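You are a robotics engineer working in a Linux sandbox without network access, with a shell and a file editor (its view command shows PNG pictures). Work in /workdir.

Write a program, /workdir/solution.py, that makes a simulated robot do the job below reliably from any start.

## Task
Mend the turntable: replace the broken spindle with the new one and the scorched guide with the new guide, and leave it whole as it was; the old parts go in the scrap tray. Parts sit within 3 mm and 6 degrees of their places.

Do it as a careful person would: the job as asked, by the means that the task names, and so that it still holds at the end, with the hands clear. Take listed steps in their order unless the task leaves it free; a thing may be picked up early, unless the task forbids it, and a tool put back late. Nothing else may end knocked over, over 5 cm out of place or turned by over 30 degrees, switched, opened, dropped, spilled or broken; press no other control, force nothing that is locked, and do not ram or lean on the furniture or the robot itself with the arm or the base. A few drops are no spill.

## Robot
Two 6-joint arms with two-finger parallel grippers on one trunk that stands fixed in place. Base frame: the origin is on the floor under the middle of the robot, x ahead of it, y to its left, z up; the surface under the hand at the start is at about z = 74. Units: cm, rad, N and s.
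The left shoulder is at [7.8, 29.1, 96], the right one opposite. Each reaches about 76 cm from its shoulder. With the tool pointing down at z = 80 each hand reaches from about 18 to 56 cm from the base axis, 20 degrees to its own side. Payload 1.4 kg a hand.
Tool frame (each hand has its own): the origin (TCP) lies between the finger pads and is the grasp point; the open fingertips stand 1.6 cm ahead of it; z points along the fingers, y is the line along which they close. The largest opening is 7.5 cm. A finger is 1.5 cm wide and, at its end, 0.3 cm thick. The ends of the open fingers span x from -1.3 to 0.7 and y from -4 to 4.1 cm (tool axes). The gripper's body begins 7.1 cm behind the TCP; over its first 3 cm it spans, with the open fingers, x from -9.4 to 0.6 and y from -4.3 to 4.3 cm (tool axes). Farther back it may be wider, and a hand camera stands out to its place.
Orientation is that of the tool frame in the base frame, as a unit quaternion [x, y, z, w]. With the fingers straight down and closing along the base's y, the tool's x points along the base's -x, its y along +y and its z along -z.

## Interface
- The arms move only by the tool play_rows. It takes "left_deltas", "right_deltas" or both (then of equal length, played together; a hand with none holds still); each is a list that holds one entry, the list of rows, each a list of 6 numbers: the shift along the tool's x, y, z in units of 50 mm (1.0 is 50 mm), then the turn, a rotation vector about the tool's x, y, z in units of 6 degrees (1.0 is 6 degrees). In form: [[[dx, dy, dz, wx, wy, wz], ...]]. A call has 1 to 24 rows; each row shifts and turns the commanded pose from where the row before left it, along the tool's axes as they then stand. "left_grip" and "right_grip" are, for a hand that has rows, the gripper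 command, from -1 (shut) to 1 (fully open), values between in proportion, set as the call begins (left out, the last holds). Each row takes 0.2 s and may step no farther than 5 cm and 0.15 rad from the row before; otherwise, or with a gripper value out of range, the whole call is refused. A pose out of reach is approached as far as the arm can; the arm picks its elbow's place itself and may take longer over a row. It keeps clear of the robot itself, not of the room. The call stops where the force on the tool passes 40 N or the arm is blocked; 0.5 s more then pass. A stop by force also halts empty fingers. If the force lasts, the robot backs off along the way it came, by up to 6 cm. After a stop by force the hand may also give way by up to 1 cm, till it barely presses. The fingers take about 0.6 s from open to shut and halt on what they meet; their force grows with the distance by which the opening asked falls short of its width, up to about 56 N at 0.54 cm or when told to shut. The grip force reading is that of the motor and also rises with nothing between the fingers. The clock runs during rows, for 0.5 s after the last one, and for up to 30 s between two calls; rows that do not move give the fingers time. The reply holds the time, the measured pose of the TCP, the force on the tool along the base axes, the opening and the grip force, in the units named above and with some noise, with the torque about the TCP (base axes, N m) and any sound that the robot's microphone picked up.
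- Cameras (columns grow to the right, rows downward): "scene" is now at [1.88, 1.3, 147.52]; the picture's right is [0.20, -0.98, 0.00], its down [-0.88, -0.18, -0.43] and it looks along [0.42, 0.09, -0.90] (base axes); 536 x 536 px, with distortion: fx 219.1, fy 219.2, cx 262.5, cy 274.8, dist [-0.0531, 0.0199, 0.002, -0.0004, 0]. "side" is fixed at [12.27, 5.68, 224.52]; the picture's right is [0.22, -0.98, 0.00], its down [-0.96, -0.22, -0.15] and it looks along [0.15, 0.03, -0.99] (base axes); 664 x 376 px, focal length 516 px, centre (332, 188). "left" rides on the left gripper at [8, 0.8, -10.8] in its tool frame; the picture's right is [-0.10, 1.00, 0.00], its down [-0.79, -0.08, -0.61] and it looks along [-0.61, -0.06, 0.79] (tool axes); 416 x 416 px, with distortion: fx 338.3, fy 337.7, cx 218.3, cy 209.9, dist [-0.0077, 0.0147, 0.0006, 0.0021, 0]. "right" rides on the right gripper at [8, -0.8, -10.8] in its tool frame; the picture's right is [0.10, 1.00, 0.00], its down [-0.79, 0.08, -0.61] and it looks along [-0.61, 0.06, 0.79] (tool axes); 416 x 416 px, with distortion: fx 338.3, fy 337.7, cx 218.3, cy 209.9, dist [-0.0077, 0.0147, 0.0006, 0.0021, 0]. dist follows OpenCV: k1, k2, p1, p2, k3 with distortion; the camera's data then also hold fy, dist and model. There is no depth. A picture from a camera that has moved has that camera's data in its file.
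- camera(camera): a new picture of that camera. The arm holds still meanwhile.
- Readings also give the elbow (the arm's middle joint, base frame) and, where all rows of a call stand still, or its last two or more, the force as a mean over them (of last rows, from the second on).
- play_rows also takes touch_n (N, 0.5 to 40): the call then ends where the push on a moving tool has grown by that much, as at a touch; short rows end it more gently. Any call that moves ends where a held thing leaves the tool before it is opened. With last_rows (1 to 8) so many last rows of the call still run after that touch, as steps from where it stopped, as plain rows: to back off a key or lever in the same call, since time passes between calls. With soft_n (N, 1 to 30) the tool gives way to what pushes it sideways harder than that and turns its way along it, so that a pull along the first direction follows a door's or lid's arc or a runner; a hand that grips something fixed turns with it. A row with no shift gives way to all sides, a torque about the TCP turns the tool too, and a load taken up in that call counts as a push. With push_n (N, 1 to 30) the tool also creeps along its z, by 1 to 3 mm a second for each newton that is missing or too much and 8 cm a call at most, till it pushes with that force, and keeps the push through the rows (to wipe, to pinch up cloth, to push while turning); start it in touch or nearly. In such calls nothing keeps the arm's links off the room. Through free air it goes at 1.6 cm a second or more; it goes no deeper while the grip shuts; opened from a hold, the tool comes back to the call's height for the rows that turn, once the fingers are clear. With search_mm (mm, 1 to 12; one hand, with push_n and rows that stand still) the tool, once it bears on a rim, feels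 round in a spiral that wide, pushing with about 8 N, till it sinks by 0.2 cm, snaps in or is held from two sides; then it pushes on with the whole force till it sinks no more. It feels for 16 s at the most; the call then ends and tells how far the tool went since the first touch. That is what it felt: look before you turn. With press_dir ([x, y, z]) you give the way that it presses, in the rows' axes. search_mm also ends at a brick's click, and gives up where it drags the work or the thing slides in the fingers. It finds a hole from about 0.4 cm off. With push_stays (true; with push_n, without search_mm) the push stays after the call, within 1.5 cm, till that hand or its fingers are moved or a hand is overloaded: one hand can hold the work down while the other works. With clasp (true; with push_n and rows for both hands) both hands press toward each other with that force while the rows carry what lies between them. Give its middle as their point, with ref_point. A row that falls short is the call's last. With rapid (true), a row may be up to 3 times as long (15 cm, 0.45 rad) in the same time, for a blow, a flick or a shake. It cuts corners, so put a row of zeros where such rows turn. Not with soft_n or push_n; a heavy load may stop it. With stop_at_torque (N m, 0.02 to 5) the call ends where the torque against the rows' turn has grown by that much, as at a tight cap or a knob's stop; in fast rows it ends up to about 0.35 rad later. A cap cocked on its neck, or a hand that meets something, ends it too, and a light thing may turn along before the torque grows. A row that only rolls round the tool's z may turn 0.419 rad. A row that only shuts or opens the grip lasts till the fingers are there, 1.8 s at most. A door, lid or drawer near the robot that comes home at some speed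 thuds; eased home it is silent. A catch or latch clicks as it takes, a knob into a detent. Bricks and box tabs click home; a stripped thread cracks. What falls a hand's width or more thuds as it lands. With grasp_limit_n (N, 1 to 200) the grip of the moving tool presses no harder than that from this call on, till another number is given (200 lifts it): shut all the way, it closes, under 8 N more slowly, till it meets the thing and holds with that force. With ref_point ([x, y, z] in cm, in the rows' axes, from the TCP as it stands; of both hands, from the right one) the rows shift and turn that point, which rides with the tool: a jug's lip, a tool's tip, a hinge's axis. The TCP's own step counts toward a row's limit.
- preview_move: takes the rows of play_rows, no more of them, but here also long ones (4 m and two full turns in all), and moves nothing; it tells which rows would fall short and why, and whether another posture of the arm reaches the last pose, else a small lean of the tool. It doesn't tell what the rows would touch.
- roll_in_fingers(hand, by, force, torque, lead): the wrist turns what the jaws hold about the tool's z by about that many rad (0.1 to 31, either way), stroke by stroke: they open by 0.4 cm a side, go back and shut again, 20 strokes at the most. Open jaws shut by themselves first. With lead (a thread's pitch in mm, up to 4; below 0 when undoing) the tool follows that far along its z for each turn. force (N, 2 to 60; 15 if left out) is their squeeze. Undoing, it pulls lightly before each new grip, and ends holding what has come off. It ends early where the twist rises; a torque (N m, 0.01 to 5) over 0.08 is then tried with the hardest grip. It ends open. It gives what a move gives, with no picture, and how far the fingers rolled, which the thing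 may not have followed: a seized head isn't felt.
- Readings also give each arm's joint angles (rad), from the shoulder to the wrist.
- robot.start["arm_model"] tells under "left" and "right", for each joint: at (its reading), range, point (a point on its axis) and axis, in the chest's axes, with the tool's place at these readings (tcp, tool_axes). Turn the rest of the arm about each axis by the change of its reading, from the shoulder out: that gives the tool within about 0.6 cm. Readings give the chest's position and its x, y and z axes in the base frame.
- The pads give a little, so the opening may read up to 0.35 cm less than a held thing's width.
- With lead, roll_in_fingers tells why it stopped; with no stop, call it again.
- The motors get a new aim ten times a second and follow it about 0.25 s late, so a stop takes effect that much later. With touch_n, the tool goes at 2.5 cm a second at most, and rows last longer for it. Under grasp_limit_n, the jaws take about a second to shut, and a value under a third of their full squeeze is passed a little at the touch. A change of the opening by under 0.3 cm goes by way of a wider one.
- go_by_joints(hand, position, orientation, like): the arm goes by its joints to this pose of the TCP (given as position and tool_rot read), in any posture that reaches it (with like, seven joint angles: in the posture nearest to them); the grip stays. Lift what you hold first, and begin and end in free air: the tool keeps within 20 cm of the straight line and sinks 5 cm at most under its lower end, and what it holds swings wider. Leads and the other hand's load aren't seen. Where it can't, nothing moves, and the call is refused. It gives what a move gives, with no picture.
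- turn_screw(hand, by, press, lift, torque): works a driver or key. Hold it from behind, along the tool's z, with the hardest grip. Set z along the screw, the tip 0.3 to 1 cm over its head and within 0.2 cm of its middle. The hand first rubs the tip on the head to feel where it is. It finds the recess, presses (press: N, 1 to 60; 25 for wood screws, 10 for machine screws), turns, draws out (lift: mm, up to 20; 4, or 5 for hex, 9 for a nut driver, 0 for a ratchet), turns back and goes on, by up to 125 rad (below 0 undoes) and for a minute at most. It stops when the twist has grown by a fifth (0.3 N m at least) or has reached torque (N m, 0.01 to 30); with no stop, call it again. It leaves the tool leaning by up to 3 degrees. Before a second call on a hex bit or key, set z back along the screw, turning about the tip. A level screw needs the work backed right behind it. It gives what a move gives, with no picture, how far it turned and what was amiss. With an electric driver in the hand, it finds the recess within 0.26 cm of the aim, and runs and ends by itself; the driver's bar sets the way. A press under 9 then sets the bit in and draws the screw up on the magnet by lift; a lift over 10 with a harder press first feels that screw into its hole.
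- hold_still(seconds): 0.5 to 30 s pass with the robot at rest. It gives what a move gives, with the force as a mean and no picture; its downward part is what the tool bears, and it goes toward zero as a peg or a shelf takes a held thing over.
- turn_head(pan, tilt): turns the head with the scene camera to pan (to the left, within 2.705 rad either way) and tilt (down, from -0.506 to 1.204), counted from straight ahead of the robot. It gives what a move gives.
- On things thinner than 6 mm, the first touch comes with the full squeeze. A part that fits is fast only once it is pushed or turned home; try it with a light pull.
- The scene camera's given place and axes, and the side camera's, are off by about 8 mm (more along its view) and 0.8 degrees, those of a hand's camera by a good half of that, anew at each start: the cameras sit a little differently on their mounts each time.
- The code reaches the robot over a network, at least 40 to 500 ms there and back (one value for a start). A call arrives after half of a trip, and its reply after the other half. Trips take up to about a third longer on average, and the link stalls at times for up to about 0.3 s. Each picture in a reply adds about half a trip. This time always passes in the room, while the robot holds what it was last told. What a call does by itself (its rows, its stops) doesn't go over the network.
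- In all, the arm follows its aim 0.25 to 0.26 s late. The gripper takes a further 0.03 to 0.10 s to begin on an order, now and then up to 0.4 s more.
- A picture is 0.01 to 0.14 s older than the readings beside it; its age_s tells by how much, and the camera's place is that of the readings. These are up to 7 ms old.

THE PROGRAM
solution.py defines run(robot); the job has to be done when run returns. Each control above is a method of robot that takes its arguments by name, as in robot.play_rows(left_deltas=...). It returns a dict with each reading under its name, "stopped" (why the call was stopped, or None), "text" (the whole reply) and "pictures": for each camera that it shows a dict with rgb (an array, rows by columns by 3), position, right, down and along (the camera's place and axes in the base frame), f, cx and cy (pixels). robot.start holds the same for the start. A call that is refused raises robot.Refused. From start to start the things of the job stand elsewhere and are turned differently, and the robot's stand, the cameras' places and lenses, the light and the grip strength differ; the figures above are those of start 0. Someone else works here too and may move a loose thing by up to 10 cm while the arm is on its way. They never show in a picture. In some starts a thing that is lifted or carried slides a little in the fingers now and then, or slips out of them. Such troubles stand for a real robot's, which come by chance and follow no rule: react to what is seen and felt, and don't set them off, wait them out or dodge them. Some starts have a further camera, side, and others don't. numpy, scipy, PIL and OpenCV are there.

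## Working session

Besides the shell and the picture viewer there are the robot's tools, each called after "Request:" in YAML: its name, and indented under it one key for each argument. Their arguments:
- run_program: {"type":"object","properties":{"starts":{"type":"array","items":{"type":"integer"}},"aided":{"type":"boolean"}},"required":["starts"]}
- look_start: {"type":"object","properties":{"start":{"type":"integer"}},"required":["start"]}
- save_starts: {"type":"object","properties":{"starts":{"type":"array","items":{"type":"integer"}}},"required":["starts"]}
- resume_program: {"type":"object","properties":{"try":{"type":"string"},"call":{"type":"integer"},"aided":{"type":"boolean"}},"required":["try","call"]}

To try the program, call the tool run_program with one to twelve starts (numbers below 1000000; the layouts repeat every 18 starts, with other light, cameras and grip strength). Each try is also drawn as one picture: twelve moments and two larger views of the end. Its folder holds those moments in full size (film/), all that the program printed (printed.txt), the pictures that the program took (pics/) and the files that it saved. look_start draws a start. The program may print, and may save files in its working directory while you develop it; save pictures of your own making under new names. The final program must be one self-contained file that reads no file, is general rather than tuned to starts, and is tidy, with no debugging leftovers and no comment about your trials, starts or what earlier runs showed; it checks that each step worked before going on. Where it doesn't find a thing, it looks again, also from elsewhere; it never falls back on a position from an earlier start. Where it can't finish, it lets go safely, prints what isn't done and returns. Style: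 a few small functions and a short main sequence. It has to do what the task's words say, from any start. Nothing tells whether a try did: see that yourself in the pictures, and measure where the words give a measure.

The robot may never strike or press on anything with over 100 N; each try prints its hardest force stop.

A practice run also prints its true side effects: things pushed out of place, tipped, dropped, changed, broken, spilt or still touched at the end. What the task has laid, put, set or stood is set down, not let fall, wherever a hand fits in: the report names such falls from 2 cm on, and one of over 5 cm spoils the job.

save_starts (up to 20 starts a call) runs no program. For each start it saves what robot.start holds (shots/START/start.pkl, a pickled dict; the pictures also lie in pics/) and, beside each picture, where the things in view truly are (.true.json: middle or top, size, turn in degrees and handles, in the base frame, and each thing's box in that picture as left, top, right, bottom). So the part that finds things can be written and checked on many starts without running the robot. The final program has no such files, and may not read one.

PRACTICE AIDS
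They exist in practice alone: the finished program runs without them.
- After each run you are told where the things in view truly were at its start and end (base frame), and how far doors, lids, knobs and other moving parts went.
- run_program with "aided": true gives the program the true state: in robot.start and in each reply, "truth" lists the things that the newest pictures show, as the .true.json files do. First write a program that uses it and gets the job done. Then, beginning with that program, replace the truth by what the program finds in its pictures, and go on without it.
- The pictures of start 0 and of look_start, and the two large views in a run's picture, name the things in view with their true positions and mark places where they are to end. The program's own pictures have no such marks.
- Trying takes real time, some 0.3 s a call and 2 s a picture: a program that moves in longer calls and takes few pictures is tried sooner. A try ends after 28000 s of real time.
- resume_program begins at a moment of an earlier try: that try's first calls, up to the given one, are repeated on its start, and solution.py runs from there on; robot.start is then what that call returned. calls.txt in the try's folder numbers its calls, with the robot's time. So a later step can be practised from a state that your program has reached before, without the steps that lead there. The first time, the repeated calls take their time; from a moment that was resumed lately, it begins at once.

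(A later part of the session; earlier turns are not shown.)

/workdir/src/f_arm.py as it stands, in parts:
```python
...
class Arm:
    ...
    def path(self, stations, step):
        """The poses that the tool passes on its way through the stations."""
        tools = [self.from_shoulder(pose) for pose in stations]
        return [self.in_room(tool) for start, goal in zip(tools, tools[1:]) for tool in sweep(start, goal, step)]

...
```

Request:
run_program:
  starts: [2000,2001,2002,2003,2004,2005,2006,2007,2008,2009,2010,2011]
  aided: false

```text
start 2000: the program ran to its end; ended at 605 s after 312 calls; force stops 0; side effects: none; picture: runs/063_start2000/film.png
truly, at the start (base frame, cm): new guide middle [41.9, 36.5, 74.7], turned -67.0 degrees; glass platter middle [48.0, 3.0, 81.1], turned -90.0 degrees; new spindle middle [34.4, -19.8, 75.4], turned -156.0 degrees; scrap top [54.5, -29.0, 74.4], turned -90.0 degrees; drilled block middle [38.1, -22.5, 74.8], turned -89.0 degrees; first new guide wheel middle [45.0, 29.1, 74.7], turned to 0.0 degrees (shut 0.0, open 360.0); scrap tray middle [54.5, -29.0, 75.5], turned -90.0 degrees
truly, at the end (base frame, cm): new guide middle [48.1, 2.9, 79.2], turned -40.0 degrees; glass platter middle [48.1, 2.8, 81.1], turned -90.0 degrees; new spindle middle [48.0, 2.8, 79.0], turned -89.0 degrees; broken spindle middle [55.1, -29.1, 75.8], turned -91.0 degrees; scorched guide middle [55.0, -28.8, 75.1], turned -45.0 degrees; scrap top [54.5, -29.0, 74.4], turned -90.0 degrees; third scorched guide wheel middle [47.3, -30.8, 75.1], turned to -8.4 degrees (shut 0.0, open 360.0); drilled block middle [38.1, -22.5, 74.8], turned -89.0 degrees; scrap tray middle [54.5, -29.0, 75.5],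 turned -90.0 degrees; first scorched guide wheel middle [60.7, -34.4, 75.1], turned to 4.6 degrees (shut 0.0, open 360.0); second scorched guide wheel middle [57.1, -21.0, 75.1], turned to 21.8 degrees (shut 0.0, open 360.0)
truly, parts that move: first new guide wheel turns from 0 (shut) to 360 (open) degrees: 0 at the start, -1.5 to 0 on the way, -0.7 at the end; third new guide wheel turns from 0 (shut) to 360 (open) degrees: -0 at the start, -0 to 1.4 on the way, 1.4 at the end; second new guide wheel turns from 0 (shut) to 360 (open) degrees: -0 at the start, -0.9 to 3.8 on the way, 3.8 at the end; third scorched guide wheel turns from 0 (shut) to 360 (open) degrees: -4.7 at the start, -8.5 to -4.7 on the way, -8.4 at the end; first scorched guide wheel turns from 0 (shut) to 360 (open) degrees: 1.9 at the start, 1.9 to 4.6 on the way, 4.6 at the end; second scorched guide wheel turns from 0 (shut) to 360 (open) degrees: 19.7 at the start, 19.7 to 22 on the way, 21.8 at the end
scorched guide: it is not between the fingers; trying again
The turntable is mended.

start 2001: the program ran to its end; ended at 639 s after 330 calls; force stops 0; side effects: none; picture: runs/063_start2001/film.png
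truly, at the start (base frame, cm): new guide middle [42.5, 36.9, 74.7], turned -68.0 degrees; glass platter middle [43.0, 3.0, 81.1], turned -90.0 degrees; new spindle middle [28.1, -14.2, 75.4], turned -11.0 degrees; scorched guide middle [43.0, 3.0, 79.2], turned -40.0 degrees; scrap top [49.5, -29.0, 74.4], turned -90.0 degrees; drilled block middle [31.5, -22.0, 74.8], turned -90.0 degrees; first new guide wheel middle [45.5, 29.4, 74.7], turned to -0.0 degrees (shut 0.0, open 360.0); scrap tray middle [49.5, -29.0, 75.5], turned -90.0 degrees
truly, at the end (base frame, cm): new guide middle [43.0, 3.0, 79.2], turned -39.0 degrees; glass platter middle [42.9, 3.0, 81.1], turned -90.0 degrees; new spindle middle [43.0, 2.8, 79.0], turned -89.0 degrees; broken spindle middle [50.2, -29.5, 75.8], turned -92.0 degrees; scorched guide middle [49.8, -28.6, 75.1], turned -45.0 degrees; scrap top [49.5, -29.0, 74.4], turned -90.0 degrees; third scorched guide wheel middle [42.1, -30.7, 75.1], turned to 719.3 degrees (shut 0.0, open 360.0); drilled block middle [31.5, -22.0, 74.8], turned -90.0 degrees; scrap tray middle [49.5, -29.0, 75.5], turned -90.0 degrees; first scorched guide wheel middle [55.5, -34.3, 75.1], turned to 16.9 degrees (shut 0.0, open 360.0); second scorched guide wheel middle [51.9, -20.9, 75.1], turned to 98.7 degrees (shut 0.0, open 360.0)
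truly, parts that move: first new guide wheel turns from 0 (shut) to 360 (open) degrees: -0 at the start, -0.1 to 0.8 on the way, 0.8 at the end; third new guide wheel turns from 0 (shut) to 360 (open) degrees: -0 at the start, -0 to 0.8 on the way, 0.8 at the end; second new guide wheel turns from 0 (shut) to 360 (open) degrees: -0 at the start, -0.7 to -0 on the way, -0.7 at the end; third scorched guide wheel turns from 0 (shut) to 360 (open) degrees: -8.1 at the start, -8.1 to 722.8 on the way, 719.3 at the end; first scorched guide wheel turns from 0 (shut) to 360 (open) degrees: -5.2 at the start, -5.2 to 16.9 on the way, 16.9 at the end; second scorched guide wheel turns from 0 (shut) to 360 (open) degrees: -10.8 at the start, -10.8 to 132.9 on the way, 98.7 at the end
scorched guide: it is not between the fingers; trying again
The turntable is mended.

start 2002: the program ran to its end; ended at 1013 s after 438 calls; force stops 0; side effects: none; picture: runs/063_start2002/film.png
truly, at the start (base frame, cm): new guide middle [52.1, 22.5, 74.7], turned -71.0 degrees; glass platter middle [48.0, -7.0, 81.1], turned -90.0 degrees; new spindle middle [31.6, -26.2, 75.4], turned -121.0 degrees; scorched guide middle [48.0, -7.0, 79.2], turned -40.0 degrees; scrap top [54.5, -39.0, 74.4], turned -90.0 degrees; drilled block middle [36.5, -32.0, 74.8], turned -90.0 degrees; first new guide wheel middle [54.6, 14.9, 74.7], turned to -0.0 degrees (shut 0.0, open 360.0); scrap tray middle [54.5, -39.0, 75.5], turned -90.0 degrees
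truly, at the end (base frame, cm): new guide middle [47.9, -6.9, 79.2], turned -39.0 degrees; glass platter middle [47.9, -7.0, 81.1], turned -90.0 degrees; new spindle middle [48.0, -7.2, 79.0], turned -90.0 degrees; broken spindle middle [55.6, -39.0, 75.8], turned -93.0 degrees; scorched guide middle [55.0, -38.5, 75.1], turned -45.0 degrees; scrap top [54.5, -39.0, 74.4], turned -90.0 degrees; drilled block middle [36.5, -32.0, 74.8], turned -90.0 degrees; third scorched guide wheel middle [47.3, -40.7, 75.1], turned to -4.4 degrees (shut 0.0, open 360.0); scrap tray middle [54.5, -39.0, 75.5], turned -90.0 degrees; second scorched guide wheel middle [57.0, -30.8, 75.1], turned to 32.4 degrees (shut 0.0, open 360.0); first scorched guide wheel middle [60.7, -44.2, 75.1], turned to -4.6 degrees (shut 0.0, open 360.0)
truly, parts that move: first new guide wheel turns from 0 (shut) to 360 (open) degrees: -0 at the start, -224.2 to -0 on the way, -78.3 at the end; third new guide wheel turns from 0 (shut) to 360 (open) degrees: -0 at the start, -7.7 to 1477.3 on the way, 1311.8 at the end; second new guide wheel turns from 0 (shut) to 360 (open) degrees: -0 at the start, -544.4 to -0 on the way, -544.4 at the end; third scorched guide wheel turns from 0 (shut) to 360 (open) degrees: 3.7 at the start, -4.4 to 3.7 on the way, -4.4 at the end; second scorched guide wheel turns from 0 (shut) to 360 (open) degrees: -1.1 at the start, -1.1 to 36.5 on the way, 32.4 at the end; first scorched guide wheel turns from 0 (shut) to 360 (open) degrees: -11.6 at the start, -11.6 to -4.6 on the way, -4.6 at the end
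scorched guide: it is not between the fingers; trying again
new guide: it has been moved; trying again
The turntable is mended.

start 2003: the program ran to its end; ended at 651 s after 369 calls; force stops 0; side effects: none; picture: runs/063_start2003/film.png
truly, at the start (base frame, cm): new guide middle [36.1, 29.0, 74.7], turned -84.0 degrees; glass platter middle [33.0, -2.0, 81.1], turned -90.0 degrees; new spindle middle [21.3, -32.5, 75.4], turned 146.0 degrees; scrap top [39.5, -34.0, 74.4], turned -90.0 degrees; drilled block middle [21.5, -27.0, 74.8], turned -90.0 degrees; scrap tray middle [39.5, -34.0, 75.5], turned -90.0 degrees; first new guide wheel middle [36.9, 21.1, 74.7], turned to 0.0 degrees (shut 0.0, open 360.0); leaflet middle [66.4, 1.4, 87.3], turned -84.0 degrees
truly, at the end (base frame, cm): new guide middle [33.0, -1.9, 79.2], turned -41.0 degrees; glass platter middle [33.0, -2.0, 81.1], turned -89.0 degrees; new spindle middle [33.0, -2.2, 79.0], turned -90.0 degrees; broken spindle middle [40.3, -34.0, 75.8], turned -90.0 degrees; scorched guide middle [39.8, -33.9, 75.1], turned -45.0 degrees; scrap top [39.5, -34.0, 74.4], turned -90.0 degrees; third scorched guide wheel middle [32.1, -36.0, 75.1], turned to -2.3 degrees (shut 0.0, open 360.0); scrap tray middle [39.5, -34.0, 75.5], turned -90.0 degrees; first scorched guide wheel middle [45.5, -39.5, 75.1], turned to 14.6 degrees (shut 0.0, open 360.0); second scorched guide wheel middle [41.9, -26.1, 75.1], turned to -0.4 degrees (shut 0.0, open 360.0); drilled block middle [21.5, -27.0, 74.8], turned -90.0 degrees
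truly, parts that move: first new guide wheel turns from 0 (shut) to 360 (open) degrees: 0 at the start, -0.3 to 0.3 on the way, 0.3 at the end; third new guide wheel turns from 0 (shut) to 360 (open) degrees: -0 at the start, -0 to 1.7 on the way, 1.7 at the end; second new guide wheel turns from 0 (shut) to 360 (open) degrees: -0 at the start, -2.7 to -0 on the way, -2.4 at the end; third scorched guide wheel turns from 0 (shut) to 360 (open) degrees: -4 at the start, -4 to -2.3 on the way, -2.3 at the end; second scorched guide wheel turns from 0 (shut) to 360 (open) degrees: -1.1 at the start, -1.9 to -0.4 on the way, -0.4 at the end; first scorched guide wheel turns from 0 (shut) to 360 (open) degrees: 14.1 at the start, 14.1 to 14.6 on the way, 14.6 at the end
The turntable is mended.

start 2004: the program ran to its end; ended at 520 s after 296 calls; force stops 0; side effects: none; picture: runs/063_start2004/film.png
truly, at the start (base frame, cm): new guide middle [44.3, 31.7, 74.7], turned -80.0 degrees; glass platter middle [43.0, -2.0, 81.1], turned -90.0 degrees; new spindle middle [24.8, -23.4, 75.4], turned 97.0 degrees; scorched guide middle [43.0, -2.0, 79.2], turned -40.0 degrees; scrap top [49.5, -34.0, 74.4], turned -90.0 degrees; drilled block middle [31.5, -27.0, 74.8], turned -90.0 degrees; first new guide wheel middle [45.7, 23.8, 74.7], turned to 0.0 degrees (shut 0.0, open 360.0); scrap tray middle [49.5, -34.0, 75.5], turned -90.0 degrees
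truly, at the end (base frame, cm): new guide middle [43.0, -2.1, 79.2], turned -40.0 degrees; glass platter middle [43.1, -2.2, 81.1], turned -91.0 degrees; new spindle middle [43.0, -2.2, 79.0], turned -90.0 degrees; broken spindle middle [50.3, -34.2, 75.8], turned -92.0 degrees; scorched guide middle [50.1, -33.8, 75.1], turned -46.0 degrees; scrap top [49.5, -34.0, 74.4], turned -90.0 degrees; third scorched guide wheel middle [42.3, -35.7, 75.1], turned to -4.8 degrees (shut 0.0, open 360.0); drilled block middle [31.5, -27.0, 74.8], turned -90.0 degrees; scrap tray middle [49.5, -34.0, 75.5], turned -90.0 degrees; first scorched guide wheel middle [55.6, -39.6, 75.1], turned to 1.1 degrees (shut 0.0, open 360.0); second scorched guide wheel middle [52.3, -26.1, 75.1], turned to -3.2 degrees (shut 0.0, open 360.0)
truly, parts that move: first new guide wheel turns from 0 (shut) to 360 (open) degrees: 0 at the start, -1.5 to 0 on the way, -0 at the end; third new guide wheel turns from 0 (shut) to 360 (open) degrees: -0 at the start, -0 to 1.5 on the way, 1.5 at the end; second new guide wheel turns from 0 (shut) to 360 (open) degrees: -0 at the start, -1.7 to -0 on the way, -1.2 at the end; third scorched guide wheel turns from 0 (shut) to 360 (open) degrees: -6.1 at the start, -6.1 to -4.8 on the way, -4.8 at the end; first scorched guide wheel turns from 0 (shut) to 360 (open) degrees: 0.2 at the start, 0.2 to 1.1 on the way, 1.1 at the end; second scorched guide wheel turns from 0 (shut) to 360 (open) degrees: -6.4 at the start, -7.7 to -3.2 on the way, -3.2 at the end
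The turntable is mended.

start 2005: the program ran to its end; ended at 555 s after 287 calls; force stops 0; side effects: none; picture: runs/063_start2005/film.png
truly, at the start (base frame, cm): new guide middle [43.3, 41.2, 74.7], turned -71.0 degrees; glass platter middle [43.0, 13.0, 81.1], turned -90.0 degrees; new spindle middle [33.7, -23.4, 75.4], turned 0.0 degrees; scrap top [49.5, -19.0, 74.4], turned -90.0 degrees; drilled block middle [31.5, -12.0, 74.8], turned -90.0 degrees; first new guide wheel middle [45.9, 33.7, 74.7], turned to -0.0 degrees (shut 0.0, open 360.0); third new guide wheel middle [35.4, 42.8, 74.7], turned to -0.0 degrees (shut 0.0, open 360.0); scrap tray middle [49.5, -19.0, 75.5], turned -90.0 degrees; second new guide wheel middle [48.5, 47.3, 74.7], turned to -0.0 degrees (shut 0.0, open 360.0)
truly, at the end (base frame, cm): new guide middle [42.9, 13.1, 79.2], turned -40.0 degrees; glass platter middle [43.0, 13.1, 81.1], turned -90.0 degrees; new spindle middle [43.0, 12.8, 79.0], turned -90.0 degrees; broken spindle middle [50.2, -18.7, 75.8], turned -89.0 degrees; scorched guide middle [49.9, -18.7, 75.1], turned -45.0 degrees; scrap top [49.5, -19.0, 74.4], turned -90.0 degrees; scrap tray middle [49.5, -19.0, 75.5], turned -90.0 degrees; first scorched guide wheel middle [55.6, -24.4, 75.1], turned to 6.8 degrees (shut 0.0, open 360.0); drilled block middle [31.5, -12.0, 74.8], turned -90.0 degrees; second scorched guide wheel middle [52.0, -11.0, 75.1], turned to -10.4 degrees (shut 0.0, open 360.0)
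truly, parts that move: first new guide wheel turns from 0 (shut) to 360 (open) degrees: -0 at the start, -0.4 to 2.3 on the way, 2.3 at the end; third new guide wheel turns from 0 (shut) to 360 (open) degrees: -0 at the start, -0 to 0.7 on the way, 0.6 at the end; second new guide wheel turns from 0 (shut) to 360 (open) degrees: -0 at the start, -3.7 to -0 on the way, -3.7 at the end; third scorched guide wheel turns from 0 (shut) to 360 (open) degrees: -0.2 at the start, -0.4 to -0.2 on the way, -0.3 at the end; first scorched guide wheel turns from 0 (shut) to 360 (open) degrees: 4.5 at the start, 4.5 to 6.8 on the way, 6.8 at the end; second scorched guide wheel turns from 0 (shut) to 360 (open) degrees: -5.9 at the start, -10.6 to -5.2 on the way, -10.4 at the end
The turntable is mended.

start 2006: the program ran to its end; ended at 675 s after 309 calls; force stops 0; side effects: none; picture: runs/063_start2006/film.png
truly, at the start (base frame, cm): new guide middle [44.6, 26.1, 74.7], turned -39.0 degrees; glass platter middle [38.0, -7.0, 81.1], turned -90.0 degrees; new spindle middle [25.4, -26.6, 75.4], turned -170.0 degrees; scorched guide middle [38.0, -7.0, 79.2], turned -40.0 degrees; scrap top [44.5, -39.0, 74.4], turned -90.0 degrees; drilled block middle [26.5, -32.0, 74.8], turned -90.0 degrees; scrap tray middle [44.5, -39.0, 75.5], turned -90.0 degrees; third new guide wheel middle [37.2, 23.2, 74.7], turned to -0.0 degrees (shut 0.0, open 360.0)
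truly, at the end (base frame, cm): new guide middle [37.8, -7.0, 79.2], turned -41.0 degrees; glass platter middle [37.9, -6.9, 81.1], turned -90.0 degrees; new spindle middle [38.0, -7.2, 79.0], turned -89.0 degrees; broken spindle middle [45.4, -39.2, 75.8], turned -92.0 degrees; scorched guide middle [45.2, -38.6, 75.1], turned -46.0 degrees; scrap top [44.5, -39.0, 74.4], turned -90.0 degrees; third scorched guide wheel middle [37.4, -40.6, 75.1], turned to -12.3 degrees (shut 0.0, open 360.0); drilled block middle [26.5, -32.0, 74.8], turned -90.0 degrees; scrap tray middle [44.5, -39.0, 75.5], turned -90.0 degrees; second scorched guide wheel middle [47.4, -30.9, 75.1], turned to 19.7 degrees (shut 0.0, open 360.0)
truly, parts that move: third new guide wheel turns from 0 (shut) to 360 (open) degrees: -0 at the start, -0 to 1 on the way, 0.8 at the end; first new guide wheel turns from 0 (shut) to 360 (open) degrees: 0 at the start, 0 to 0.5 on the way, 0.5 at the end; second new guide wheel turns from 0 (shut) to 360 (open) degrees: -0 at the start, -0.9 to -0 on the way, -0.6 at the end; third scorched guide wheel turns from 0 (shut) to 360 (open) degrees: -14.7 at the start, -14.7 to -12.3 on the way, -12.3 at the end; second scorched guide wheel turns from 0 (shut) to 360 (open) degrees: 2.9 at the start, 2 to 19.7 on the way, 19.7 at the end; first scorched guide wheel turns from 0 (shut) to 360 (open) degrees: 6.1 at the start, 6 to 6.1 on the way, 6 at the end
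The turntable is mended.

start 2007: the program ran to its end; ended at 593 s after 335 calls; force stops 0; side effects: none; picture: runs/063_start2007/film.png
truly, at the start (base frame, cm): new guide middle [44.1, 22.2, 74.7], turned -64.0 degrees; glass platter middle [43.0, -7.0, 81.1], turned -90.0 degrees; new spindle middle [31.1, -40.5, 75.4], turned -85.0 degrees; scorched guide middle [43.0, -7.0, 79.2], turned -40.0 degrees; scrap top [49.5, -39.0, 74.4], turned -90.0 degrees; drilled block middle [31.5, -32.0, 74.8], turned -90.0 degrees; third new guide wheel middle [36.1, 22.7, 74.7], turned to -0.0 degrees (shut 0.0, open 360.0); scrap tray middle [49.5, -39.0, 75.5], turned -90.0 degrees; second new guide wheel middle [48.6, 28.8, 74.7], turned to -0.0 degrees (shut 0.0, open 360.0)
truly, at the end (base frame, cm): new guide middle [42.9, -6.9, 79.2], turned -40.0 degrees; glass platter middle [43.0, -7.1, 81.1], turned -89.0 degrees; new spindle middle [43.0, -7.2, 79.0], turned -90.0 degrees; broken spindle middle [50.7, -39.4, 75.8], turned -93.0 degrees; scorched guide middle [50.1, -38.8, 75.1], turned -46.0 degrees; scrap top [49.5, -39.0, 74.4], turned -90.0 degrees; third scorched guide wheel middle [42.4, -40.8, 75.1], turned to 6.8 degrees (shut 0.0, open 360.0); drilled block middle [31.5, -32.0, 74.8], turned -90.0 degrees; scrap tray middle [49.5, -39.0, 75.5], turned -90.0 degrees; second scorched guide wheel middle [52.3, -31.1, 75.1], turned to -10.4 degrees (shut 0.0, open 360.0); first scorched guide wheel middle [55.7, -44.5, 75.1], turned to 3.3 degrees (shut 0.0, open 360.0)
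truly, parts that move: third new guide wheel turns from 0 (shut) to 360 (open) degrees: -0 at the start, -1.3 to -0 on the way, -1 at the end; second new guide wheel turns from 0 (shut) to 360 (open) degrees: -0 at the start, -0 to 2.2 on the way, 2.1 at the end; first new guide wheel turns from 0 (shut) to 360 (open) degrees: -0 at the start, -0 to 1 on the way, 1 at the end; third scorched guide wheel turns from 0 (shut) to 360 (open) degrees: 4.6 at the start, 4.6 to 6.8 on the way, 6.8 at the end; second scorched guide wheel turns from 0 (shut) to 360 (open) degrees: -7.5 at the start, -10.4 to -7.5 on the way, -10.4 at the end; first scorched guide wheel turns from 0 (shut) to 360 (open) degrees: 3.3 at the start, 3.3 to 3.3 on the way, 3.3 at the end
The turntable is mended.

start 2008: the program ran to its end; ended at 757 s after 410 calls; force stops 0; side effects: none; picture: runs/063_start2008/film.png
truly, at the start (base frame, cm): new guide middle [46.1, 42.0, 74.7], turned -66.0 degrees; glass platter middle [48.0, 13.0, 81.1], turned -90.0 degrees; new spindle middle [31.5, -14.1, 75.2], turned -95.0 degrees; scrap top [54.5, -19.0, 74.4], turned -90.0 degrees; drilled block middle [36.2, -15.4, 74.8], turned -92.0 degrees; third new guide wheel middle [38.1, 42.8, 74.7], turned to -0.0 degrees (shut 0.0, open 360.0); scrap tray middle [54.5, -19.0, 75.5], turned -90.0 degrees; second new guide wheel middle [50.7, 48.5, 74.7], turned to -0.0 degrees (shut 0.0, open 360.0)
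truly, at the end (base frame, cm): new guide middle [48.0, 13.0, 79.2], turned -39.0 degrees; glass platter middle [47.9, 13.1, 81.1], turned -88.0 degrees; new spindle middle [48.0, 12.8, 79.0], turned -89.0 degrees; broken spindle middle [55.5, -19.0, 75.8], turned -90.0 degrees; scorched guide middle [55.2, -18.9, 75.1], turned -46.0 degrees; scrap top [54.5, -19.0, 74.4], turned -90.0 degrees; third scorched guide wheel middle [47.5, -20.8, 75.1], turned to -39.3 degrees (shut 0.0, open 360.0); drilled block middle [36.2, -15.4, 74.8], turned -92.0 degrees; scrap tray middle [54.5, -19.0, 75.5], turned -90.0 degrees; first scorched guide wheel middle [60.8, -24.6, 75.1], turned to -4.6 degrees (shut 0.0, open 360.0); second scorched guide wheel middle [57.5, -11.2, 75.1], turned to 15.0 degrees (shut 0.0, open 360.0)
truly, parts that move: third new guide wheel turns from 0 (shut) to 360 (open) degrees: -0 at the start, -0 to 10.4 on the way, 7 at the end; second new guide wheel turns from 0 (shut) to 360 (open) degrees: -0 at the start, -2.6 to -0 on the way, -2.5 at the end; first new guide wheel turns from 0 (shut) to 360 (open) degrees: 0 at the start, -0.3 to 1.6 on the way, 1.6 at the end; third scorched guide wheel turns from 0 (shut) to 360 (open) degrees: -36.9 at the start, -39.3 to -36.9 on the way, -39.3 at the end; first scorched guide wheel turns from 0 (shut) to 360 (open) degrees: -8 at the start, -8 to -4.6 on the way, -4.6 at the end; second scorched guide wheel turns from 0 (shut) to 360 (open) degrees: 13.6 at the start, 12.8 to 15.9 on the way, 15 at the end
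The turntable is mended.

start 2009: the program ran to its end; ended at 547 s after 292 calls; force stops 0; side effects: none; picture: runs/063_start2009/film.png
truly, at the start (base frame, cm): new guide middle [34.9, 40.6, 74.7], turned -69.0 degrees; glass platter middle [43.0, 8.0, 81.1], turned -90.0 degrees; new spindle middle [30.0, -24.4, 75.4], turned 149.0 degrees; scrap top [49.5, -24.0, 74.4], turned -90.0 degrees; drilled block middle [33.0, -22.6, 74.8], turned -101.0 degrees; first new guide wheel middle [37.8, 33.2, 74.7], turned to 0.0 degrees (shut 0.0, open 360.0); scrap tray middle [49.5, -24.0, 75.5], turned -90.0 degrees
truly, at the end (base frame, cm): new guide middle [43.0, 8.0, 79.2], turned -40.0 degrees; glass platter middle [42.8, 7.9, 81.1], turned -90.0 degrees; new spindle middle [43.0, 7.8, 79.0], turned -90.0 degrees; broken spindle middle [50.2, -23.9, 75.8], turned -89.0 degrees; scorched guide middle [50.0, -23.7, 75.1], turned -45.0 degrees; scrap top [49.5, -24.0, 74.4], turned -90.0 degrees; third scorched guide wheel middle [42.3, -25.8, 75.1], turned to 2.4 degrees (shut 0.0, open 360.0); drilled block middle [33.0, -22.6, 74.8], turned -101.0 degrees; scrap tray middle [49.5, -24.0, 75.5], turned -90.0 degrees; first scorched guide wheel middle [55.7, -29.4, 75.1], turned to 5.2 degrees (shut 0.0, open 360.0); second scorched guide wheel middle [52.0, -16.0, 75.1], turned to -14.2 degrees (shut 0.0, open 360.0)
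truly, parts that move: first new guide wheel turns from 0 (shut) to 360 (open) degrees: 0 at the start, 0 to 0.8 on the way, 0.8 at the end; third new guide wheel turns from 0 (shut) to 360 (open) degrees: -0 at the start, -0.9 to -0 on the way, -0.9 at the end; second new guide wheel turns from 0 (shut) to 360 (open) degrees: -0 at the start, -0 to 0.5 on the way, 0.5 at the end; third scorched guide wheel turns from 0 (shut) to 360 (open) degrees: 3.4 at the start, 2.2 to 3.4 on the way, 2.4 at the end; first scorched guide wheel turns from 0 (shut) to 360 (open) degrees: 0.8 at the start, 0.8 to 5.5 on the way, 5.2 at the end; second scorched guide wheel turns from 0 (shut) to 360 (open) degrees: -8.8 at the start, -14.2 to -8.8 on the way, -14.2 at the end
The turntable is mended.

start 2010: the program ran to its end; ended at 552 s after 292 calls; force stops 0; side effects: none; picture: runs/063_start2010/film.png
truly, at the start (base frame, cm): new guide middle [41.6, 25.2, 74.7], turned -82.0 degrees; glass platter middle [48.0, -7.0, 81.1], turned -90.0 degrees; new spindle middle [29.2, -25.8, 75.4], turned -58.0 degrees; scorched guide middle [48.0, -7.0, 79.2], turned -40.0 degrees; scrap top [54.5, -39.0, 74.4], turned -90.0 degrees; drilled block middle [36.5, -32.0, 74.8], turned -90.0 degrees; first new guide wheel middle [42.8, 17.3, 74.7], turned to 0.0 degrees (shut 0.0, open 360.0); third new guide wheel middle [34.2, 28.2, 74.7], turned to -0.0 degrees (shut 0.0, open 360.0); scrap tray middle [54.5, -39.0, 75.5], turned -90.0 degrees; second new guide wheel middle [47.9, 30.2, 74.7], turned to -0.0 degrees (shut 0.0, open 360.0)
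truly, at the end (base frame, cm): new guide middle [48.0, -6.9, 79.2], turned -40.0 degrees; glass platter middle [48.1, -6.9, 81.1], turned -89.0 degrees; new spindle middle [48.0, -7.2, 79.0], turned -90.0 degrees; broken spindle middle [55.4, -39.4, 75.8], turned -92.0 degrees; scorched guide middle [55.2, -39.0, 75.1], turned -45.0 degrees; scrap top [54.5, -39.0, 74.4], turned -90.0 degrees; drilled block middle [36.5, -32.0, 74.8], turned -90.0 degrees; third scorched guide wheel middle [47.4, -41.0, 75.1], turned to -24.4 degrees (shut 0.0, open 360.0); scrap tray middle [54.5, -39.0, 75.5], turned -90.0 degrees; second scorched guide wheel middle [57.3, -31.3, 75.1], turned to 3.7 degrees (shut 0.0, open 360.0)
truly, parts that move: first new guide wheel turns from 0 (shut) to 360 (open) degrees: 0 at the start, -0.3 to 3.9 on the way, 3.9 at the end; third new guide wheel turns from 0 (shut) to 360 (open) degrees: -0 at the start, -0 to 0.6 on the way, 0.6 at the end; second new guide wheel turns from 0 (shut) to 360 (open) degrees: -0 at the start, -1.1 to -0 on the way, -1 at the end; third scorched guide wheel turns from 0 (shut) to 360 (open) degrees: -23.3 at the start, -24.4 to -23.3 on the way, -24.4 at the end; first scorched guide wheel turns from 0 (shut) to 360 (open) degrees: 7.9 at the start, 7.9 to 7.9 on the way, 7.9 at the end; second scorched guide wheel turns from 0 (shut) to 360 (open) degrees: 1.7 at the start, 0.8 to 3.7 on the way, 3.7 at the end
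The turntable is mended.

start 2011: the program ran to its end; ended at 574 s after 302 calls; force stops 0; side effects: none; picture: runs/063_start2011/film.png
truly, at the start (base frame, cm): new guide middle [42.5, 39.4, 74.7], turned -57.0 degrees; glass platter middle [43.0, 8.0, 81.1], turned -90.0 degrees; new spindle middle [26.0, -16.7, 75.4], turned 6.0 degrees; scorched guide middle [43.0, 8.0, 79.2], turned -40.0 degrees; scrap top [49.5, -24.0, 74.4], turned -90.0 degrees; drilled block middle [31.5, -17.0, 74.8], turned -90.0 degrees; first new guide wheel middle [46.9, 32.8, 74.7], turned to 0.0 degrees (shut 0.0, open 360.0); scrap tray middle [49.5, -24.0, 75.5], turned -90.0 degrees
truly, at the end (base frame, cm): new guide middle [43.0, 8.1, 79.2], turned -40.0 degrees; glass platter middle [42.9, 7.8, 81.1], turned -88.0 degrees; new spindle middle [43.0, 7.8, 79.0], turned -90.0 degrees; broken spindle middle [50.1, -24.4, 75.8], turned -90.0 degrees; scorched guide middle [49.8, -24.1, 75.1], turned -45.0 degrees; scrap top [49.5, -24.0, 74.4], turned -90.0 degrees; third scorched guide wheel middle [42.1, -26.2, 75.1], turned to -17.5 degrees (shut 0.0, open 360.0); drilled block middle [31.5, -17.0, 74.8], turned -90.0 degrees; scrap tray middle [49.5, -24.0, 75.5], turned -90.0 degrees; first scorched guide wheel middle [55.5, -29.8, 75.1], turned to -0.4 degrees (shut 0.0, open 360.0); second scorched guide wheel middle [51.9, -16.4, 75.1], turned to -2.4 degrees (shut 0.0, open 360.0)
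truly, parts that move: first new guide wheel turns from 0 (shut) to 360 (open) degrees: 0 at the start, -0.2 to 1 on the way, 1 at the end; third new guide wheel turns from 0 (shut) to 360 (open) degrees: -0 at the start, -0 to 0.1 on the way, 0.1 at the end; second new guide wheel turns from 0 (shut) to 360 (open) degrees: -0 at the start, -0.5 to -0 on the way, -0.2 at the end; third scorched guide wheel turns from 0 (shut) to 360 (open) degrees: -21.2 at the start, -21.2 to -17.5 on the way, -17.5 at the end; first scorched guide wheel turns from 0 (shut) to 360 (open) degrees: 0.6 at the start, -0.9 to 0.6 on the way, -0.4 at the end; second scorched guide wheel turns from 0 (shut) to 360 (open) degrees: 16.7 at the start, -2.4 to 16.7 on the way, -2.4 at the end
The turntable is mended.
```

```bash
cd /workdir/runs && ls 063_start2002 063_start2002/film | head -40; ls 063_start2002/pics | wc -l; head -c 1500 063_start2002/calls.txt; cat 063_start2002/printed.txt
```

```text
063_start2002:
calls.txt
film
film.png
pics
printed.txt
solution.py

063_start2002/film:
00_0s.png
01_41s.png
02_76s.png
03_117s.png
04_177s.png
05_252s.png
06_319s.png
07_441s.png
08_629s.png
09_777s.png
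10_910s.png
11_1013s.png
186
1 1.0 s play_rows
2 1.4 s camera
3 2.9 s play_rows
4 3.3 s camera
5 8.3 s play_rows
6 11.4 s play_rows
7 12.5 s play_rows
8 13.0 s camera
9 18.0 s play_rows
10 22.3 s play_rows
11 23.5 s play_rows
12 23.9 s camera
13 27.2 s play_rows
14 28.3 s play_rows
15 28.8 s camera
16 33.6 s play_rows
17 34.7 s play_rows
18 35.2 s camera
19 39.7 s play_rows
20 40.8 s play_rows
21 41.3 s camera
22 44.4 s play_rows
23 45.6 s play_rows
24 46.0 s camera
25 47.7 s play_rows
26 48.2 s camera
27 51.7 s play_rows
28 57.2 s play_rows
29 58.3 s play_rows
30 58.9 s camera
31 64.3 s play_rows
32 65.4 s play_rows
33 65.9 s camera
34 70.0 s play_rows
35 71.2 s play_rows
36 71.7 s camera
37 75.6 s play_rows
38 76.8 s play_rows
39 77.2 s camera
40 81.6 s play_rows
41 86.2 s play_rows
42 87.4 s play_rows
43 87.8 s camera
44 91.0 s play_rows
45 92.1 s play_rows
46 92.5 s camera
47 95.8 s play_rows
48 97.0 s play_rows
49 97.5 s camera
50 102.7 s play_rows
51 104.6 s play_rows
52 109.8 s play_rows
53 112.6 s play_rows
54 115.2 s play_rows
55 117.0 s play_rows
56 118.5 s play_rows
57 120.5 s play_rows
58 122.3 s play_rows
59 124.0 s play_rows
60 125.6 s play_rows
61 127.6 s play_rows
62 129.5 s play_rows
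63 135.7 s play_rows
64 137.0 s play_rows
65 138.8 s play_rows
66 140.5 s play_rows
67 146.1 s play_rows
68 149.0 s play_rows
69 155.4 s play_rows
70 160.8 s play_rows
71 164.6 s play_rows
72 168.9 s play_rows
73 171.1 s play_rows
74 172.6 s play_rows
75 176.9 s play_rows
76 180.8 s play_rows
77 182.1 s playscorched guide: it is not between the fingers; trying again
new guide: it has been moved; trying again
The turntable is mended.
```

View /workdir/runs/063_start2002/film.png

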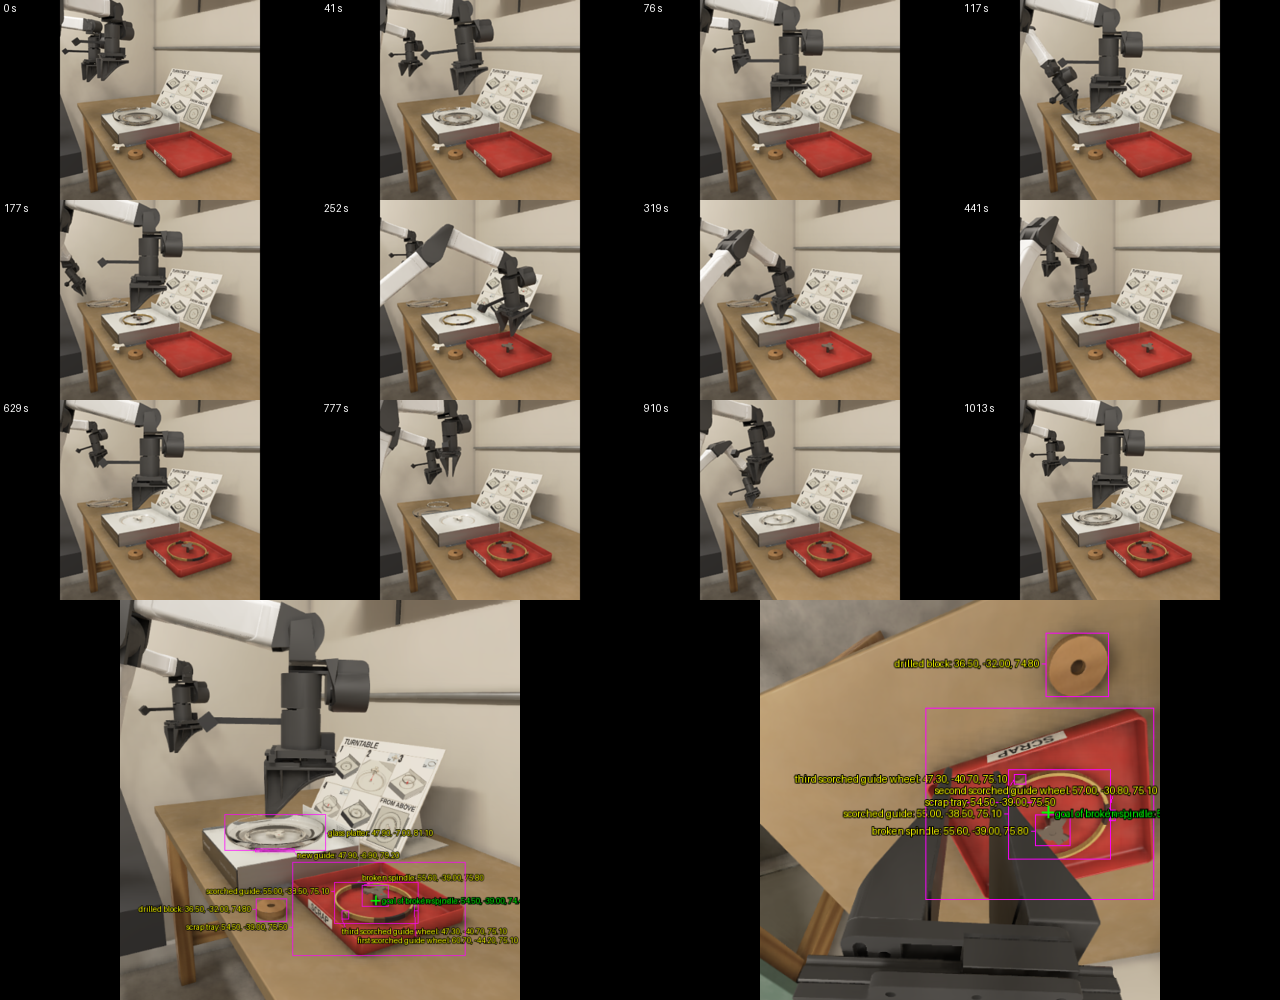

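```bash
cd /workdir && ls runs/063_start2002/pics | grep png | tr '\n' ' '; echo; grep camera runs/063_start2002/calls.txt | awk '{printf "%s:%s ", NR,$2}'; cat > dev/mo.py <<'E'
"""montage of a run's own pictures: RUN first last [scale cols]"""
import sys,glob,cv2,numpy as np,os
d='/workdir/runs/'+sys.argv[1];a,b=int(sys.argv[2]),int(sys.argv[3]);s=float(sys.argv[4]) if len(sys.argv)>4 else .6;c=int(sys.argv[5]) if len(sys.argv)>5 else 5
ims=[]
for f in sorted(glob.glob(d+'/pics/*.png')):
    n=os.path.basename(f)
    if a<=int(n[:3])<=b:
        im=cv2.resize(cv2.imread(f),(int(416*s),)*2,interpolation=cv2.INTER_AREA);cv2.putText(im,n[:-4],(3,14),0,.5,(0,255,255),1);ims.append(im)
while len(ims)%c: ims.append(0*ims[0])
cv2.imwrite('/workdir/v/a.png',np.vstack([np.hstack(ims[i:i+c]) for i in range(0,len(ims),c)]))
E
```

```text
000_left.png 000_right.png 000_scene.png 000_side.png 002_left.png 004_right.png 009_left.png 015_right.png 018_right.png 023_right.png 027_right.png 030_right.png 033_right.png 039_left.png 043_left.png 047_left.png 051_left.png 057_right.png 060_left.png 064_left.png 102_left.png 106_right.png 109_right.png 113_right.png 117_right.png 122_right.png 128_right.png 132_right.png 140_right.png 144_right.png 147_right.png 152_right.png 156_right.png 162_right.png 166_right.png 171_right.png 173_right.png 192_right.png 203_right.png 205_right.png 215_right.png 217_right.png 221_right.png 225_right.png 228_right.png 236_right.png 239_right.png 244_right.png 248_right.png 254_right.png 259_right.png 266_right.png 269_right.png 273_left.png 277_left.png 280_left.png 284_left.png 287_left.png 291_left.png 294_left.png 297_left.png 300_left.png 303_left.png 306_left.png 310_left.png 313_left.png 316_left.png 319_left.png 358_left.png 362_left.png 365_right.png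 369_left.png 373_left.png 376_right.png 381_left.png 384_left.png 390_left.png 394_right.png 401_left.png 405_right.png 418_right.png 423_left.png 426_right.png 457_right.png 464_right.png 468_right.png 475_right.png 477_right.png 480_left.png 484_right.png 487_right.png 489_right.png 491_right.png 
1:1.4 2:3.3 3:13.0 4:23.9 5:28.8 6:35.2 7:41.3 8:46.0 9:48.2 10:58.9 11:65.9 12:71.7 13:77.2 14:87.8 15:92.5 16:97.5 17:182.6 18:189.1 19:194.5 20:200.7 21:209.0 22:215.7 23:226.1 24:235.6 25:251.8 26:256.8 27:262.6 28:269.4 29:276.4 30:287.1 31:296.9 32:303.5 33:305.5 34:346.2 35:365.4 36:367.5 37:388.7 38:391.0 39:397.5 40:406.1 41:410.9 42:426.5 43:432.7 44:441.1 45:447.6 46:459.9 47:470.6 48:490.1 49:492.2 50:501.9 51:520.5 52:540.6 53:558.6 54:578.2 55:595.9 56:601.6 57:609.7 58:615.6 59:620.6 60:625.4 61:630.3 62:635.0 63:640.5 64:646.0 65:733.6 66:739.3 67:747.8 68:755.3 69:766.8 70:775.0 71:781.6 72:786.5 73:799.2 74:812.3 75:823.4 76:829.3 77:858.3 78:869.6 79:875.9 80:942.8 81:956.6 82:960.7 83:979.0 84:981.3 85:988.7 86:1000.7 87:1005.5 88:1007.4 89:1009.6 
```

```bash
cd /workdir && python dev/mo.py 063_start2002 215 405 0.5 7
```

```text
(no output)
```

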